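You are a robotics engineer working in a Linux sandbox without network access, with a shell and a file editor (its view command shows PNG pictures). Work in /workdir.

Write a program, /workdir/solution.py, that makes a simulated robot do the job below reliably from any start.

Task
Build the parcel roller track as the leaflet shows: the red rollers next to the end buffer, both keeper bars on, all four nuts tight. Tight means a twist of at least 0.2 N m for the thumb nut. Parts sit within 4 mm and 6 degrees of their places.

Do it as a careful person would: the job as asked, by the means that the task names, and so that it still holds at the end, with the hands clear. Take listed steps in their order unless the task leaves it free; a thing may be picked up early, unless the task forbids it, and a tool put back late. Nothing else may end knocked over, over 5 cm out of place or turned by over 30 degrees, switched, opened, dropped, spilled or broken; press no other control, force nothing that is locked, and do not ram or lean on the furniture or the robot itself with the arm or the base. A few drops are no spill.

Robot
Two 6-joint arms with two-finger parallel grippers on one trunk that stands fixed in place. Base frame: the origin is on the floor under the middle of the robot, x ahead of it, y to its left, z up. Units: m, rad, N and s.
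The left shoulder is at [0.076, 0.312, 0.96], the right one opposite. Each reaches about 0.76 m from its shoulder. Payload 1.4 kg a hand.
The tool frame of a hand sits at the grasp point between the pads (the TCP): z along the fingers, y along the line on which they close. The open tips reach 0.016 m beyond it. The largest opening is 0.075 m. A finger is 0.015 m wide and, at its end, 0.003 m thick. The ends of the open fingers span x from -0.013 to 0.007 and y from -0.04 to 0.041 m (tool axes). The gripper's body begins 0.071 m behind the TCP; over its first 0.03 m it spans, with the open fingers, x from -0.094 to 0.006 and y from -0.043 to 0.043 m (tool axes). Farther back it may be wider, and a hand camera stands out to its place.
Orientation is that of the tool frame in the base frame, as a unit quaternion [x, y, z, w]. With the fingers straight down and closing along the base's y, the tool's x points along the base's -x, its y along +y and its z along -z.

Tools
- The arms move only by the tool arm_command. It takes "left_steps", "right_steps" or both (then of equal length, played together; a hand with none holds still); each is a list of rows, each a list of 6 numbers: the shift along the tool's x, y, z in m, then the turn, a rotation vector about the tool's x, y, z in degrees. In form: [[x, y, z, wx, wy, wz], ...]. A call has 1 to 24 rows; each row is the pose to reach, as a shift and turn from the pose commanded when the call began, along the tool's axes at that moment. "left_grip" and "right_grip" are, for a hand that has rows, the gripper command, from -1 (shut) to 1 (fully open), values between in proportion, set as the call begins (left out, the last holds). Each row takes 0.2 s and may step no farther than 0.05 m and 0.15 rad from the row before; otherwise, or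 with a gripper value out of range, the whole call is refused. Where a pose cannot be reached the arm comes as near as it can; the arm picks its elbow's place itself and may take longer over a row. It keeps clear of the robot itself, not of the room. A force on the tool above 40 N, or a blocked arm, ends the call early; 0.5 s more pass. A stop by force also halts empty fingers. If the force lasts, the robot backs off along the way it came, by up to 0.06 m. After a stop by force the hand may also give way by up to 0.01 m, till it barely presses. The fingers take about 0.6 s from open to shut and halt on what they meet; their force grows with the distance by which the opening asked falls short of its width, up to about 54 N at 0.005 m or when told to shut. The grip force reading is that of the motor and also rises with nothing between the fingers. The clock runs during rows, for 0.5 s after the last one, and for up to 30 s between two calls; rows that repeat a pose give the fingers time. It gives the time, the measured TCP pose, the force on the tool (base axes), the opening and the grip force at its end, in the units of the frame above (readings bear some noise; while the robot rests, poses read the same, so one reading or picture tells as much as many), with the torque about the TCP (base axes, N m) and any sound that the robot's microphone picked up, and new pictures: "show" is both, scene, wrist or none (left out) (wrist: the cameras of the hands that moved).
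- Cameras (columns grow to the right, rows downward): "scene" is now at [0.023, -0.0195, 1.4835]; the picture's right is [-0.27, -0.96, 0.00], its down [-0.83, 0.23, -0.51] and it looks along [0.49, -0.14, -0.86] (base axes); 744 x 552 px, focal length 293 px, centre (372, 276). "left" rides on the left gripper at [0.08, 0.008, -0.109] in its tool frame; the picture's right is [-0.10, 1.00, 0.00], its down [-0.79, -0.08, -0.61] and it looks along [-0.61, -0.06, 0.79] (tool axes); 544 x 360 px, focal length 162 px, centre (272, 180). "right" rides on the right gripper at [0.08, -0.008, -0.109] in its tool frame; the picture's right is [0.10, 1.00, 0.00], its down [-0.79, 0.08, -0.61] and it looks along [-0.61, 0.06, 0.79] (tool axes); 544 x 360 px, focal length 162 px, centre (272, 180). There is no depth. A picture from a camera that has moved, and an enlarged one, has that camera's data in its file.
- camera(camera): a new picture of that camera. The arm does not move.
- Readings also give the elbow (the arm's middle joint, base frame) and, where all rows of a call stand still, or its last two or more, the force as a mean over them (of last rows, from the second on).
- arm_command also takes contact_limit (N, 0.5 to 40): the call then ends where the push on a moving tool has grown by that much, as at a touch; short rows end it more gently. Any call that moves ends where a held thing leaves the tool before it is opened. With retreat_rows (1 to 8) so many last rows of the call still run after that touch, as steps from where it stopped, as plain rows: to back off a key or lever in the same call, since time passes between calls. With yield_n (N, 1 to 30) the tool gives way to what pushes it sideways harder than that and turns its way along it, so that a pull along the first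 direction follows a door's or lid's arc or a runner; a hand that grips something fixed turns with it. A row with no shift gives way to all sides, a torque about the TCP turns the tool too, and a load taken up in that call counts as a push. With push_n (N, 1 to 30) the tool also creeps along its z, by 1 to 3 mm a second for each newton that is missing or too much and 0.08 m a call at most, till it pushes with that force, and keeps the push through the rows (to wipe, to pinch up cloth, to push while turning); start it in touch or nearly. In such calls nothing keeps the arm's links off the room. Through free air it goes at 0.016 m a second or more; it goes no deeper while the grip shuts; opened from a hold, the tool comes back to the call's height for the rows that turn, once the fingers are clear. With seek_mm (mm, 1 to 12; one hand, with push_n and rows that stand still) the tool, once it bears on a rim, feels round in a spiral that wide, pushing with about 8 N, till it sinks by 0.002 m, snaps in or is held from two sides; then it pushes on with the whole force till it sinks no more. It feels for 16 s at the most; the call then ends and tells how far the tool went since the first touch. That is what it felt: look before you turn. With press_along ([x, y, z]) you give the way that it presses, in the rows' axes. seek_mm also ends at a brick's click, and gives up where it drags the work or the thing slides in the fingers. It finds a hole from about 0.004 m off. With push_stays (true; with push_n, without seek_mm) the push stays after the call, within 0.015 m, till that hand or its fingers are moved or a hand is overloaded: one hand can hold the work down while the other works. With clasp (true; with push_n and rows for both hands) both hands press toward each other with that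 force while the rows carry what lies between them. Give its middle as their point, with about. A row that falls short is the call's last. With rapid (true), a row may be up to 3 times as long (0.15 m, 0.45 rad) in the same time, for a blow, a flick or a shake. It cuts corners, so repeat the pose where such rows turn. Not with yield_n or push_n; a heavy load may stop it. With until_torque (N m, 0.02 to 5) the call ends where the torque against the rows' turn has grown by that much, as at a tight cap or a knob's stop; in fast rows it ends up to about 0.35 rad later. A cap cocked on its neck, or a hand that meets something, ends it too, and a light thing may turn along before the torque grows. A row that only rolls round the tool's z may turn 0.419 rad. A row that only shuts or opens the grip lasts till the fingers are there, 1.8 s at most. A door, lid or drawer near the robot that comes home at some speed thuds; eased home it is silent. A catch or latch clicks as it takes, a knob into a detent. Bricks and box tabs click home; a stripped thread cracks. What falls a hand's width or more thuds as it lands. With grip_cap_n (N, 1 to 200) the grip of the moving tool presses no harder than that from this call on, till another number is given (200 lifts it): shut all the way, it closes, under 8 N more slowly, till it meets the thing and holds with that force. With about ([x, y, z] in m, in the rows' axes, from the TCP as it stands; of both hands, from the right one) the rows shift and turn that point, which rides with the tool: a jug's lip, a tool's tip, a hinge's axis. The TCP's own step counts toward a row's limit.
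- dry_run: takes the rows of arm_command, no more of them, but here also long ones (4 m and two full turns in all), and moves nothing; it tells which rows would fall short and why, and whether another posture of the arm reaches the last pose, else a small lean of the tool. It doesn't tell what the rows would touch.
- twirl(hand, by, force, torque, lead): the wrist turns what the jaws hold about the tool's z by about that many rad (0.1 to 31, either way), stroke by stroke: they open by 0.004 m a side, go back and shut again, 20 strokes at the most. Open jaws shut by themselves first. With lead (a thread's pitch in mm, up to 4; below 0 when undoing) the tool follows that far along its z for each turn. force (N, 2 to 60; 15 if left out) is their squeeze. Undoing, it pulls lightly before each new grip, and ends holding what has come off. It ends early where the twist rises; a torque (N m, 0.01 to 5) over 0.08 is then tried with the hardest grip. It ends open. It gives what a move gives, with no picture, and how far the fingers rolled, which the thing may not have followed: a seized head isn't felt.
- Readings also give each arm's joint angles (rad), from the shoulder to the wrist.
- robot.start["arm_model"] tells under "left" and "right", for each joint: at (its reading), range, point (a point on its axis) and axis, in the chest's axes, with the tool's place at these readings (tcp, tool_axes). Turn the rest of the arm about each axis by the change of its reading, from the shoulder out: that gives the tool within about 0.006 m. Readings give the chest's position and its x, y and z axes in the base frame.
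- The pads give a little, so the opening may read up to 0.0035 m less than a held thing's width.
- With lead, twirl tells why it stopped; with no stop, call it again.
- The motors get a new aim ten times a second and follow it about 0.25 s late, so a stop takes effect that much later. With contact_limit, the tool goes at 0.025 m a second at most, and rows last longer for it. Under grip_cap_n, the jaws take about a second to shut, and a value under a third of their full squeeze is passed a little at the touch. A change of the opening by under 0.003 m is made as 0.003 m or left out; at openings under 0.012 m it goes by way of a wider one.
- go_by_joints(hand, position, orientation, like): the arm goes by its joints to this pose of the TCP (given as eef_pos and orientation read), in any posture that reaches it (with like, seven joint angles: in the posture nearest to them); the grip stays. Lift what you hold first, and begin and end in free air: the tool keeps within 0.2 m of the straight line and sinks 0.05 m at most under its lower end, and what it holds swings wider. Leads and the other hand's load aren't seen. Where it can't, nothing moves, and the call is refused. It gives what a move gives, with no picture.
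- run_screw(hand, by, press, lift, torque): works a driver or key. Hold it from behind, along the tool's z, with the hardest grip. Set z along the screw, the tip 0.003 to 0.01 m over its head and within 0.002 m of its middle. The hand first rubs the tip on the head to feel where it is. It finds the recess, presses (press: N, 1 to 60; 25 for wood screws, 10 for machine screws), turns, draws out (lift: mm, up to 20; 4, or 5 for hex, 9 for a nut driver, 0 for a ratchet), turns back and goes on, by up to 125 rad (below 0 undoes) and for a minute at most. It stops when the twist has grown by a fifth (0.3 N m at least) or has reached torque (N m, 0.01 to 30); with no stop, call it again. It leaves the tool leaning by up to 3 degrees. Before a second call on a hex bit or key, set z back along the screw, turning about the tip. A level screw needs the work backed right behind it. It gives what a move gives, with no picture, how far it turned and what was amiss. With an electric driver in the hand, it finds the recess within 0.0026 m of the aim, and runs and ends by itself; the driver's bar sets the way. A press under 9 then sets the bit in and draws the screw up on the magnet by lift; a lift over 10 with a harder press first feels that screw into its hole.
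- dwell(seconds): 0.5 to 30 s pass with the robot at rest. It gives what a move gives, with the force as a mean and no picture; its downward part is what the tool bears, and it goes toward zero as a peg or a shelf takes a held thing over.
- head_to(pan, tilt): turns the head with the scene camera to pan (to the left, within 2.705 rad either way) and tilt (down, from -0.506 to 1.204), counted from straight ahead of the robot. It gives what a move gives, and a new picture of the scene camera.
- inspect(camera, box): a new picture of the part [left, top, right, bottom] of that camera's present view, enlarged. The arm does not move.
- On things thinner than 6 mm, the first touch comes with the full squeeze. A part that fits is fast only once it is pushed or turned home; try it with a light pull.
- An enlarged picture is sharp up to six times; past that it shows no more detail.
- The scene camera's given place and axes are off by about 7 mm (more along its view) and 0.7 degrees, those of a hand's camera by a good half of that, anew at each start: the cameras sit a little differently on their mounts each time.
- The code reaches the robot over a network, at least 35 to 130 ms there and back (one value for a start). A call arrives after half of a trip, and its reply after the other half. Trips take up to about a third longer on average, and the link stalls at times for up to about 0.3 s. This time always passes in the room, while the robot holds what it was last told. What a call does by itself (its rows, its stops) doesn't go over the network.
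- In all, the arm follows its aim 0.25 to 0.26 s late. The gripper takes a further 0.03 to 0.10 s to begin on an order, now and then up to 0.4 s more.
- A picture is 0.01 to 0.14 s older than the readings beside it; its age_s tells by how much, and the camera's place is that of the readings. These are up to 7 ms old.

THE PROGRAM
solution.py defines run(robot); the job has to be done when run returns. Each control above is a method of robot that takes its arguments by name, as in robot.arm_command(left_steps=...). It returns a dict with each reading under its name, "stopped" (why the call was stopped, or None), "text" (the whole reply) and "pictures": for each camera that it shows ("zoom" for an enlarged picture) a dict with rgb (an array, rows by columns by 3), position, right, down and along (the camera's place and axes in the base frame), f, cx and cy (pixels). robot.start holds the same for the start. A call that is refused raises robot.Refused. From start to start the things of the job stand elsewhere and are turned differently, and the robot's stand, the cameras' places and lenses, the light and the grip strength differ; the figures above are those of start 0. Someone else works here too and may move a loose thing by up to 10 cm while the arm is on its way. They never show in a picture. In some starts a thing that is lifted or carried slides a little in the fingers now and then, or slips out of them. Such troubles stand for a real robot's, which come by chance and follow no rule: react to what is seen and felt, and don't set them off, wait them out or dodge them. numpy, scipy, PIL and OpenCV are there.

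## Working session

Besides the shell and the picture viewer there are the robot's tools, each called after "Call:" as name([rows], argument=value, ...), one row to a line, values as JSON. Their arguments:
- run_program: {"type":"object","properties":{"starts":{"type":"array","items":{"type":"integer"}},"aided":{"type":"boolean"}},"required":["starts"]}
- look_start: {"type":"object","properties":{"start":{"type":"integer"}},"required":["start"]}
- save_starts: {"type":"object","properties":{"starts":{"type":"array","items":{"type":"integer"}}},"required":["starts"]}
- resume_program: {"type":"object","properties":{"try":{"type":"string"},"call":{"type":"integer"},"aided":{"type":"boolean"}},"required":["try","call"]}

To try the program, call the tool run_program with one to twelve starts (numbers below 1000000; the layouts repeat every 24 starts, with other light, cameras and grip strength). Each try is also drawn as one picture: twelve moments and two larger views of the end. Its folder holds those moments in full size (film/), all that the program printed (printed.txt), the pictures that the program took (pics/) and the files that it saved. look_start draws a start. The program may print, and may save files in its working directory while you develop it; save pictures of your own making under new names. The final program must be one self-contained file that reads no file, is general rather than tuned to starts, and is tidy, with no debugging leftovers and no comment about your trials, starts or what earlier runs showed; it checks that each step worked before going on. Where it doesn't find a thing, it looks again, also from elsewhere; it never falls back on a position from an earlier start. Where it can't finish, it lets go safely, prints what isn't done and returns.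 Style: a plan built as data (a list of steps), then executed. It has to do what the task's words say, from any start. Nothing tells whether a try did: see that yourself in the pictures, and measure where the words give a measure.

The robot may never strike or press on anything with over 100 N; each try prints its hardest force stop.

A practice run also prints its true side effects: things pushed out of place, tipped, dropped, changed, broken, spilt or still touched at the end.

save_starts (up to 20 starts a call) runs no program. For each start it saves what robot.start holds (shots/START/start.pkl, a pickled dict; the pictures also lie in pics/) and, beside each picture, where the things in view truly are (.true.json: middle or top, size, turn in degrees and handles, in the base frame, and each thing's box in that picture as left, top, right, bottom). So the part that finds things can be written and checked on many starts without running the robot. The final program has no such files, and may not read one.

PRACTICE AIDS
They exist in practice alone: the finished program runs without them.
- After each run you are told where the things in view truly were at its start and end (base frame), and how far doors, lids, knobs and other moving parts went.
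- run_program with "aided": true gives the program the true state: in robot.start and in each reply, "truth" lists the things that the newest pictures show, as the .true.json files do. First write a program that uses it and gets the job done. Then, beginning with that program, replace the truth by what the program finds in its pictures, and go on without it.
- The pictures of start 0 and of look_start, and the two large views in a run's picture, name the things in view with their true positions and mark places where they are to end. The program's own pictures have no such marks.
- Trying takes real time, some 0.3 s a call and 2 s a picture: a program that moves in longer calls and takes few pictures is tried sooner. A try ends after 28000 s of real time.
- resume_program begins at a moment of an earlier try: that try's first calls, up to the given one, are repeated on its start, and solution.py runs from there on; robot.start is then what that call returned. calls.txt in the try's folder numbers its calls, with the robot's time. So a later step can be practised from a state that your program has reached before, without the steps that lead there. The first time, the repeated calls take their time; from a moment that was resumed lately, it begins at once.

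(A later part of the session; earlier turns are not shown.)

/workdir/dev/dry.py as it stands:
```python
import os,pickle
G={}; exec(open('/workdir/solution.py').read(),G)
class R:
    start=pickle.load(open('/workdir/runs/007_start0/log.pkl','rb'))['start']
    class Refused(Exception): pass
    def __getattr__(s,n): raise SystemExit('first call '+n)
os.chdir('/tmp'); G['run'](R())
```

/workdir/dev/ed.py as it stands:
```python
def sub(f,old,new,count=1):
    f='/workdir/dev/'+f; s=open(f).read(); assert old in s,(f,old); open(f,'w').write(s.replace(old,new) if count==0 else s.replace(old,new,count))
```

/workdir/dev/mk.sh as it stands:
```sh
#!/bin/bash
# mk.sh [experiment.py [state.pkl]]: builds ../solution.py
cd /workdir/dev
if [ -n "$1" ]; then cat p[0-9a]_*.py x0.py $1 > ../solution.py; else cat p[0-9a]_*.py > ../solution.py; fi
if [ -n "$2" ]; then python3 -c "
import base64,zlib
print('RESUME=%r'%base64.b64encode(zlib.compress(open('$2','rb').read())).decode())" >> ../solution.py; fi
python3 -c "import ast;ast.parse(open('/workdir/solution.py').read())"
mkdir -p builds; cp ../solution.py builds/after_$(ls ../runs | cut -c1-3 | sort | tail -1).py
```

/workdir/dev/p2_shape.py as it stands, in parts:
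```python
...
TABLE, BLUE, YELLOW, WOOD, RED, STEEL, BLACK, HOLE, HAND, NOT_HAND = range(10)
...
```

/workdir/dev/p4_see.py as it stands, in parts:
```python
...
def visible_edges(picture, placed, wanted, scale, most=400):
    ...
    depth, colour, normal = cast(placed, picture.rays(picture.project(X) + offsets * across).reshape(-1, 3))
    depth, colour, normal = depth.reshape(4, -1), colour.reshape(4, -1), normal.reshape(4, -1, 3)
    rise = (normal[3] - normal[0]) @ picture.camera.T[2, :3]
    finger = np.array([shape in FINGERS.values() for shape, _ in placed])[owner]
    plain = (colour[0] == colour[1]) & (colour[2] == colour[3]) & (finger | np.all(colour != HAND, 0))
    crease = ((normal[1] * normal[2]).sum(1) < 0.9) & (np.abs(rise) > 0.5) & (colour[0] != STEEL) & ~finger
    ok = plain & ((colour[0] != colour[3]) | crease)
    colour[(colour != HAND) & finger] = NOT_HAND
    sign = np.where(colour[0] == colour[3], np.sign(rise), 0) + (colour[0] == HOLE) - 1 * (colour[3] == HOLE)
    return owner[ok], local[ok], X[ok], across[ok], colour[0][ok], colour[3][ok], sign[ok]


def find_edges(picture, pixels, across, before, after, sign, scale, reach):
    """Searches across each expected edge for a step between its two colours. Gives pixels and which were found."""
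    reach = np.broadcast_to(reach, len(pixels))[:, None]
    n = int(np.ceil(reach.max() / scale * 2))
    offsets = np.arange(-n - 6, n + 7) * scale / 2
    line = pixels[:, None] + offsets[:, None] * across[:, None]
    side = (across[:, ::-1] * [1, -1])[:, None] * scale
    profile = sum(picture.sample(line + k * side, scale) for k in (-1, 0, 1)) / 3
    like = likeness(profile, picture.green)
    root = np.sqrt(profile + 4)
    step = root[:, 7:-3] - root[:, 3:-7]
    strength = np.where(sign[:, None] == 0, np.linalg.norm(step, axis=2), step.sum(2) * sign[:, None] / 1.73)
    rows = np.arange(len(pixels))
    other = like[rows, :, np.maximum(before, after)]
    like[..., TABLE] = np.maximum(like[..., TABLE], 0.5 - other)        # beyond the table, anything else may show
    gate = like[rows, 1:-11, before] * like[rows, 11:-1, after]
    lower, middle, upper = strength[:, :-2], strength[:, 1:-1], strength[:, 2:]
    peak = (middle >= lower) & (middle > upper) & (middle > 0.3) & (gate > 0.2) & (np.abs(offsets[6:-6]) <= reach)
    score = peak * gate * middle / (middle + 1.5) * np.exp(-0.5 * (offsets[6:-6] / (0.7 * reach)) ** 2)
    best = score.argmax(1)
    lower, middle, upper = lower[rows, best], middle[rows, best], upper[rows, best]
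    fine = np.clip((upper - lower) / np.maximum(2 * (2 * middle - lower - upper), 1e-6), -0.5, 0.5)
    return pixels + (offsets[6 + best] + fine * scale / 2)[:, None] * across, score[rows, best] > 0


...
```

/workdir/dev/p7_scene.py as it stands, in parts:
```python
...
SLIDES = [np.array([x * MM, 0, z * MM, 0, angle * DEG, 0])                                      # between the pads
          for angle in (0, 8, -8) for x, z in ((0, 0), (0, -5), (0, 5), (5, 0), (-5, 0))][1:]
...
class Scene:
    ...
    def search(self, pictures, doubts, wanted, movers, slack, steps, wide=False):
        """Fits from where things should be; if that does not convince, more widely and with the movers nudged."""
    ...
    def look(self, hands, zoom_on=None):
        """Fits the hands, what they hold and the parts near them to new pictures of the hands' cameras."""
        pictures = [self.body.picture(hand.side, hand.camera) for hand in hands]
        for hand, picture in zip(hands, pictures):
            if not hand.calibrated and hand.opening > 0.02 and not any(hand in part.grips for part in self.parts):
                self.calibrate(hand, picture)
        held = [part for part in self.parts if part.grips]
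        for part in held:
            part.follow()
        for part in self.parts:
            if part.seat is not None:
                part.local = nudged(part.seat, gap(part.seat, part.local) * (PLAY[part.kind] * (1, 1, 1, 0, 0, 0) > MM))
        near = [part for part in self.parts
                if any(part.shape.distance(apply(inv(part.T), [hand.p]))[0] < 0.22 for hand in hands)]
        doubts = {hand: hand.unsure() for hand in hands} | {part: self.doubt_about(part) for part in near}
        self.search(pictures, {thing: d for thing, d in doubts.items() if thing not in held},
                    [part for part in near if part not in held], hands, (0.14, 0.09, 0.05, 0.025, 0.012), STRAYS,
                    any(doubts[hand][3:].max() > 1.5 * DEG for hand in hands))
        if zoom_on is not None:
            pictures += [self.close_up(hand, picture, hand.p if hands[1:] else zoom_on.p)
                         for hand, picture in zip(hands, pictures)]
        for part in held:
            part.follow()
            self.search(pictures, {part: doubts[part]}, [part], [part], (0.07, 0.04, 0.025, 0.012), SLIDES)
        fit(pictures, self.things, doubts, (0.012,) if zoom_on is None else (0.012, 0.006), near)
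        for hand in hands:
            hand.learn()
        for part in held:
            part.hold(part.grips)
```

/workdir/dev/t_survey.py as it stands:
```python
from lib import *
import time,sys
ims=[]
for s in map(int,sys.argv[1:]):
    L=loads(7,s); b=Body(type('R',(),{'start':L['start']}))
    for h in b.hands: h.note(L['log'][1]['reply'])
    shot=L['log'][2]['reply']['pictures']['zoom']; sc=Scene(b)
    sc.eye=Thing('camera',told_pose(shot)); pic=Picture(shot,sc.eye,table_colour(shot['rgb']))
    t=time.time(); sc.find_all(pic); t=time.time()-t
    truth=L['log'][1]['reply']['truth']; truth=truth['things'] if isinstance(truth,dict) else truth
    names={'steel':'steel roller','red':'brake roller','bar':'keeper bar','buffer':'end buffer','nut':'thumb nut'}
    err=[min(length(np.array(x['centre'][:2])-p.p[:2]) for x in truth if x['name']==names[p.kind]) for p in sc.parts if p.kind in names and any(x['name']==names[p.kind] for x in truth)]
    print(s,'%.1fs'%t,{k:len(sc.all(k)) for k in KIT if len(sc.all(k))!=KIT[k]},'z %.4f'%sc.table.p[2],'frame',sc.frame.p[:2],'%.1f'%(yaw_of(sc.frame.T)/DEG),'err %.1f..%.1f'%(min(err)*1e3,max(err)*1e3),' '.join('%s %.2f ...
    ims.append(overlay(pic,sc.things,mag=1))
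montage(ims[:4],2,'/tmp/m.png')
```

```bash
cd /workdir/dev && export OMP_NUM_THREADS=1 OPENBLAS_NUM_THREADS=1 && cat > /tmp/e.py <<'EOF'
from ed import sub
sub('p4_see.py',"""    gate = like[rows, 1:-11, before]""","""    like[..., YELLOW] = np.maximum(like[..., YELLOW], 0.6 * like[..., WOOD])        # brown where it mirrors the hand
    gate = like[rows, 1:-11, before]""")
sub('p4_see.py',"""    sign = np.where(colour[0] == colour[3], np.sign(rise), 0) + (colour[0] == HOLE) - 1 * (colour[3] == HOLE)
""","""    matt_crease = (colour[0] == colour[3]) & (colour[0] != YELLOW)
    sign = np.sign(rise) * matt_crease + (colour[0] == HOLE) - 1 * (colour[3] == HOLE)
""")
sub('p7_scene.py',"""            self.search(pictures, {part: doubts[part]}, [part], [part], (0.07, 0.04, 0.025, 0.012), SLIDES)
""","""            self.search(pictures, {part: doubts[part]}, [part], [part], (0.07, 0.04, 0.025, 0.012),
                        SLIDES[:4] if part.kind == "bar" else SLIDES)
""")
EOF
PYTHONPATH=. python3 /tmp/e.py;  python3 reg.py 24:28:bar | cut -c1-200;  python3 reg.py 24:33 23:5 | cut -c1-200; python3 t_survey.py 0 3 7 11
```

```text
28 170  bar* 92/98 (was 77/97) [ -1.5   1.7   0.0   0.3  -0.4  -0.6]
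28 203  bar* 76/82 (was 68/82) [ -0.5  -0.1   2.4  -0.3   0.0   0.1]
28 206  bar* 79/82 (was 70/81) [ -0.2  -0.1  -0.3   0.4  -0.1  -0.0]
28 213  bar* 77/83 (was 66/84) [ -0.6   0.1  -1.8   0.1  -0.9   0.0]
28 218  bar* 77/85 (was 71/84) [ -0.2  -0.4   5.2   0.3   1.5   0.1]
28 254  bar* 67/73 (was 43/76) [ -1.4   1.4  -0.7  -0.1  -0.2  -0.4]
28 257  bar* 57/62 (was 36/68) [  0.8   0.4  -0.5   0.1   0.2  -0.1]
28 264  bar* 63/65 (was 39/67) [  0.6   0.2   0.3   0.2   0.2  -0.5]
28 268  bar* 55/62 (was 30/59) [  1.3   0.8  -0.8   0.3   0.3  -0.6]
28 272  bar* 59/61 (was 36/63) [ -0.3   0.2  -1.5   0.1  -0.4   0.1]
28 277  bar* 55/61 (was 27/58) [  1.9   0.3   1.4   0.2   0.9  -0.2]
28 281  bar* 40/52 (was 27/53) [  0.1  -0.3   0.0   0.5   0.1  -0.1]
28 300  bar* 32/52 (was 27/57) [  0.3   1.6  -2.9   0.2  -1.3  -0.7]
28 304  bar* 47/68 (was 36/63) [ -1.3   1.7  -3.7  -0.1  -0.8  -0.2]
28 309  bar* 42/64 (was 37/63) [ -4.6   0.8  -6.1  -0.5  -2.2  -0.1]
28 315  bar* 44/46 (was 28/47) [  0.3   0.4  -0.7   0.1   0.3  -0.7]
28 319  bar* 41/45 (was 29/50) [  1.4   0.8  -1.1  -0.4   0.3  -0.0]
24:28:bar 0.67 s a look bar* 0.63>0.87 frame 0.88>0.88
33 176  bar* 70/72 (was 53/78) [ -3.6   0.5  -1.1   0.7  -1.0  -0.7]
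33 189  nut 2/61 (was 2/61) [ -0.4   0.2  -0.0   0.0   0.0  -0.0]
33 209  nut 5/58 (was 5/58) [  0.2   0.1   0.0   0.0   0.0  -0.0]
33 322  nut* 27/52 (was 27/52) [ -1.3   0.2  -0.9  -0.4  -8.7   0.0]
33 341  frame 55/105 (was 51/107) [  0.0  -0.8   0.0   0.0  -0.0   0.1]
33 343  nut 34/64 (was 35/64) [  0.0  -0.1   0.3   0.2   0.1  -0.0]
33 396  nut 105/200 (was 109/201) [ -0.0  -0.0   0.0  -0.2  -0.0   0.0]
33 500  frame 40/75 (was 35/71) [  0.4   1.6   0.0   0.0  -0.0  -0.1]
33 502  frame 40/84 (was 39/84) [  0.2  -0.1   0.0   0.0  -0.0   0.0]
33 507  frame 34/76 (was 42/86) [  0.1   0.5   0.0   0.0  -0.0   0.1]
33 519  frame 33/78 (was 31/79) [ -0.0  -0.2   0.0   0.0  -0.0   0.0]
33 525  nut 8/65 (was 6/63) [ -0.0   0.0   0.5   0.0   0.0  -0.0]
24:33 0.43 s a look bar* 0.62>0.90 frame 0.76>0.76 nut 0.72>0.74 nut* 0.82>0.84 red 0.85>0.85 red* 0.82>0.82 steel 0.82>0.82 steel* 0.77>0.77
5 13  steel* 132/148 (was 122/151) [ -1.5   0.1   4.9  -0.0  -2.3  -0.1]
5 120  steel* 138/175 (was 134/171) [ -2.8   0.1  -3.4  -0.2  -2.9  -0.4]
5 453  hand [  0.2   3.9  -0.6   0.3   0.2  -0.3]
5 455  hand [  0.3   4.0  -0.5   0.1   0.1  -0.3]
5 461  hand [  0.3   4.1  -0.3   0.1   0.1  -0.4]
5 467  hand [  0.5   5.0  -0.1   0.2   0.0  -0.5]
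5 472  hand [  0.4   4.3  -0.3   0.1   0.1  -0.4]
5 477  hand [  0.3   4.4  -0.2   0.1   0.0  -0.3]
5 483  hand [  0.3   3.6  -0.2   0.1   0.0  -0.3]
5 489  hand [  0.3   3.7  -0.2   0.0   0.1  -0.3]
5 495  hand [  0.4   4.0  -0.2   0.0   0.0  -0.3]
5 500  hand [  0.3   2.5  -0.2   0.1   0.0  -0.3]
5 513  nut 0/0 (was 0/0) [  0.1  -0.5   0.0   0.6   0.2   0.0]
5 748  buffer* 148/168 (was 141/161) [ -1.6   0.7  -5.6   0.2   0.8  -0.1]
5 752  buffer* 82/102 (was 66/96) [  1.2   0.3  -4.6   0.1  -1.5  -0.6]
5 754  frame 18/43 (was 12/31) [ -0.1   0.7   0.0   0.0   0.0  -0.0] buffer* 158/169 (was 82/171) [  0.5  -0.2  -3.6  -0.7  -1.9   0.2]
23:5 0.41 s a look bar* 0.66>0.91 buffer 0.96>0.98 buffer* 0.68>0.82 frame 0.75>0.81 nut 0.86>0.88 nut* 0.83>0.87 red 0.80>0.83 red* 0.75>0.78 steel 0.77>0.80 steel* 0.77>0.81
0 1.8s {} z 0.7393 frame [ 0.5438 -0.1145] -89.9 err 7.4..11.2 
3 1.6s {} z 0.7398 frame [ 0.5472 -0.1084] -90.2 err 10.9..14.5 
7 1.8s {} z 0.7393 frame [ 0.5434 -0.1166] -89.9 err 8.3..10.9 
11 2.0s {} z 0.7401 frame [ 0.5899 -0.051 ] -90.6 err 10.0..15.7 
```

```bash
cd /workdir/dev && export OMP_NUM_THREADS=1 OPENBLAS_NUM_THREADS=1 && cat sim.py && python3 sim.py "range(12)" 2>&1 | cut -c1-200 && ./mk.sh e0.py && python3 dry.py 2>&1 | tail -3
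```

```text
"""Kinematic dry run of the whole plan on known and on random layouts: reach and collisions along all rows."""
from lib import *
import sys,time,io,contextlib
W=pickle.load(open('worlds.pkl','rb')); START=loads(7,0)['start']
def layout(n):
    if n<12: return [(k,T) for k,T in W[n][1]]
    r=np.random.default_rng(n); U=r.uniform
    fx=U(0.52,0.55) if r.random()<0.85 else U(0.55,0.59); f=np.array([fx,U(-0.2,0.02)]); out=[('frame',flat_pose([*f,0.74],-np.pi/2))]
    def place(kind,x,y,yaw,z):
        for _ in range(500):
            T=flat_pose([*(f+[U(*x)*MM,U(*y)*MM]),0.74+z],U(*yaw)*DEG); P=apply(T,SHAPES[kind].points)
            if all(SHAPES[k].distance(apply(inv(O),P)*(1,1,0)+(0,0,0.005*(k in('frame','rack')))).min()>0.015 for k,O in out): break
        out.append((kind,T)); return T
    racks=[place('rack',(-45,105),(325,390),(-123,-60),0),place('rack',(-45,105),(-390,-325),(-123,-60),0)]
    place('bar',(-145,-115),(-10,60),(86,94),0.008); place('bar',(-195,-165),(-10,80),(85,95),0.008)
    place('buffer',(110,180),(-265,-10),(-45,45),0.025)
    for y in ((220,280),(290,365),(-280,-220),(-365,-290)): place('nut',(-200,-85),y,(0,0),0.009)
    for T,kinds in zip(racks,('ssrs','srss')):
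        for seat,k in zip(RACK_SEATS,kinds): out.append(({'s':'steel','r':'red'}[k],T@seat))
    return out
class Fake:
    class Refused(Exception): pass
    def __init__(s): s.start=START; s.r=dict(START,stopped=None,text=''); s.notes={}; s.calls=0; s.time=0
    def flag(s,k,v): s.notes[s.step,k]=min(v,s.notes.get((s.step,k),1))
    def arm_command(s,**a):
        j=s.job; s.calls+=1; r=s.r=dict(s.r)
        hands=[h for h in j.hands if h.side+'_steps' in a]; base={h:h.aim for h in hands}; n=len(a[hands[0].side+'_steps']); s.time+=0.2*n+0.5
        prev=dict(base); o0={h:h.opening for h in hands}
        for h in hands:
            if h.side+'_grip' in a:
                o=(a[h.side+'_grip']+1)/2*0.075
                if o==0:
                    p=min((p for p in j.scene.parts if p.kind not in('frame','rack')),key=lambda p:p.shape.distance(apply(inv(p.T),[apply(h.T,(0,0,0.008))]))[0])
                    o={'bar':0.0158,'nut':0.026,'buffer':0.0205}.get(p.kind,0.028)
                r[h.side+'_opening']=o
        for i in range(n):
            for h in hands:
                row=np.array(a[h.side+'_steps'][i]); T=base[h]@pose(row[:3],turn(row[3:]*DEG)); g=gap(prev[h],T); prev[h]=T
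                if length(g[:3])>0.05 or length(g[3:])>0.15 and length((T[:3,:3].T@g[3:])[:2])>1e-3: s.flag('row too long',-1)
                room=h.chain.solve(T)[1]
                if room<0.002: s.flag(h.side+' reach',room)
                held=j.held(h); o=r[h.side+'_opening']; o=o+(o0[h]-o)*max(0,1-(i+1)/3)
                if n>1:
                    skin=apply(T,hand_skin(o)); load=apply(T@inv(held.grips[h]),held.shape.edges(np.array([0.3,0.3,1]))[0][::2]) if held else None
                    for p in j.scene.parts:
                        if p.grips or length(p.p-T[:3,3])>0.45: continue
                        for what,P in (('hand',skin),('load',load)):
                            if P is None: continue
                            P=apply(inv(p.T),P); P=P[np.all((P>p.shape.low-0.002)&(P<p.shape.high+0.002),1)]
                            d=p.shape.distance(P).min(initial=1)
                            if d<(0.0003 if what=='hand' else 0.002 if length(g[:2])>0.006 and abs(g[2])<0.5*length(g[:2]) else -1): s.flag(f'{h.side} {what if what=="hand" else held.kind} hits {p.kind}',d)
                    if skin[:,2].min()<0.7405: s.flag('table',skin[:,2].min()-0.74)
                r[h.side+'_eef_pos']=T[:3,3]; r[h.side+'_orientation']=Rotation.from_matrix(T[:3,:3]).as_quat()
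        return r
class Dry(Job):
    def see(s,hands,*parts,zoom_on=None):
        for h in hands: h.calibrated=True
        for p in s.scene.parts:
            if p.grips: p.follow()
    def find_parts(s): s.park(s.hands)
    def screw_down(s,hand,nut,seat,lean,begin,end):
        nut.local=seat; s.settle({hand:nut_grasp(nut.p,begin,lean)},doubt(1,1))
        s.body.move({hand:[nut_grasp(nut.p,y,lean) for y in np.linspace(begin,end,13)]}); s.log.append('%s%d/%.0f'%(hand.side[0],lean,(begin-end)/DEG))
    def take(s,part,grasps,opening,*a,**k):
        if part.kind in('bar','buffer'): s.log.append(part.kind+' '+','.join('%.0f:%.0f'%tuple(Rotation.from_matrix((part.T@G)[:3,:3]@DOWN).as_euler('ZXY')[1:]/DEG) for G in grasps.values()))
        elif part.kind=='nut': s.log.append('n')
        elif part.kind in ROLLERS: s.rollers+=1
        return super().take(part,grasps,opening,*a,**k)
    def pull_frame(s):
        s.log.append('pull %.0f'%(1e3*s.pull_needed())); super().pull_frame()
def world(n,cls=Dry):
    r=Fake(); j=r.job=cls(r); sc=j.scene; j.log=[]; j.rollers=0; r.step=''
    f=layout(n)[0][1]; sc.space=np.minimum(SPOTS[...,0]-(f[0,3]-0.235),0.6-abs(SPOTS[...,1]-f[1,3]))
    for k,T in layout(n):
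        if k not in ROLLERS: sc.parts.append(Thing(k,flat_pose([*T[:2,3],0.74+{'bar':0.008,'nut':0.009,'buffer':0.025}.get(k,0)],yaw_of(T)),sc.table))
    for k,T in layout(n):
        if k in ROLLERS:
            rack=min(sc.all('rack'),key=lambda q:length(q.p-T[:3,3])); seat=min(RACK_SEATS,key=lambda q:length((rack.T@q-T)[:3,3])); sc.add(rack,k,seat,seat)
    return r,j
def go(n):
    r,j=world(n); t=time.time(); fail=''
    for name,step,*a in PLAN:
        r.step=name
        try: getattr(j,step.__name__)(*a)
        except Trouble as e: fail=f'FAIL {name}: {e}'; break
    print(n,'%.3f %.3f'%tuple(layout(n)[0][1][:2,3]),'rollers',j.rollers,' '.join(j.log),'| %.0fs'%(time.time()-t),fail)
    for (st,k),v in r.notes.items():
        if not (st.startswith('draw') and k.split()[-1] in('frame','steel','red') or 'keeper' in st and 'hand hits frame' in k and v>-0.0006): print('      ',st,':',k,'%.1f'%(v*1e3))
if __name__=='__main__':
    for n in eval(sys.argv[1]): go(n)
0 0.544 -0.114 rollers 10 bar 0:-20,0:0 bar 8:0,-8:0 pull 65 bar 0:-20,0:-20 bar 0:-35,0:-20 n l10/180 n r10/180 n l35/135 n r10/180 buffer -32:-0 | 14s 
1 0.533 -0.044 rollers 10 bar 0:0,0:0 bar 0:-20,0:0 pull 45 bar 0:-20,0:-20 bar 0:-35,0:-30 n l10/180 n r10/180 n l35/150 n r20/155 buffer -32:-20 | 13s 
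2 0.523 -0.052 rollers 10 bar 0:0,0:0 bar -0:-35,0:-10 pull 40 bar 0:-20,0:-20 bar 0:-35,0:-30 n l10/180 n r10/180 n l35/155 n r10/180 buffer 36:-0 | 12s 
3 0.547 -0.108 rollers 10 bar 0:-20,0:0 bar 0:0,0:0 pull 70 bar 0:-20,0:-20 bar 0:-35,0:-20 n l10/180 n r10/180 n l30/135 n r10/180 buffer -36:-20 | 12s 
4 0.542 -0.133 rollers 10 bar 0:-35,0:0 n bar 0:-35,0:-25 pull 70 bar 0:-20,0:-20 bar 0:-35,0:-20 n l10/180 n r10/180 n l35/130 n r10/180 buffer -28:0 | 11s 
5 0.535 -0.104 rollers 10 bar 0:0,0:0 pull 55 bar 0:-20,0:-20 bar 0:-35,0:0 n l10/180 n r10/180 n l35/145 n r10/180 buffer -28:-0 | 11s 
6 0.544 -0.057 rollers 10 bar 0:-10,0:0 bar 0:0,0:-25 pull 60 bar 0:-20,0:-20 bar 0:-35,0:-25 n l10/180 n r10/180 n l30/145 n r20/165 buffer 44:-0 | 12s 
7 0.543 -0.117 rollers 10 bar 0:-20,0:0 n bar 0:0,0:0 pull 65 bar 0:-20,0:-20 bar 0:-35,0:-20 n l10/180 n r10/180 n l35/135 n r10/180 buffer 40:-0 | 12s 
8 0.525 -0.169 rollers 9 bar 0:-10,0:0 pull 60 bar 0:-20,0:-20 bar 0:-35,0:0 n l10/180 n r10/180 n l35/120 n r10/180 buffer -20:-0 | 9s 
9 0.544 -0.197 rollers 10 bar 0:-35,0:0 n bar 0:-20,0:0 pull 90 bar 0:-20,0:-20 bar 0:-35,0:-20 n l10/180 n r10/180 n l35/115 n r10/180 buffer 32:0 | 13s 
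10 0.539 0.003 rollers 10 bar 0:0,0:0 bar 0:0,0:-25 pull 50 bar 0:-20,0:-20 bar 0:-35,0:-35 n l10/180 n r10/180 n l20/155 n r30/150 buffer 40:-10 | 14s 
11 0.590 -0.051 rollers 10 bar 0:-35,0:-35 n bar 8:-10,-8:0 pull 105 bar 0:-20,0:-20 bar 0:-35,-0:-30 n l10/180 n r10/180 n l30/145 n r20/170 buffer -48:-0 | 14s 
first call arm_command
```

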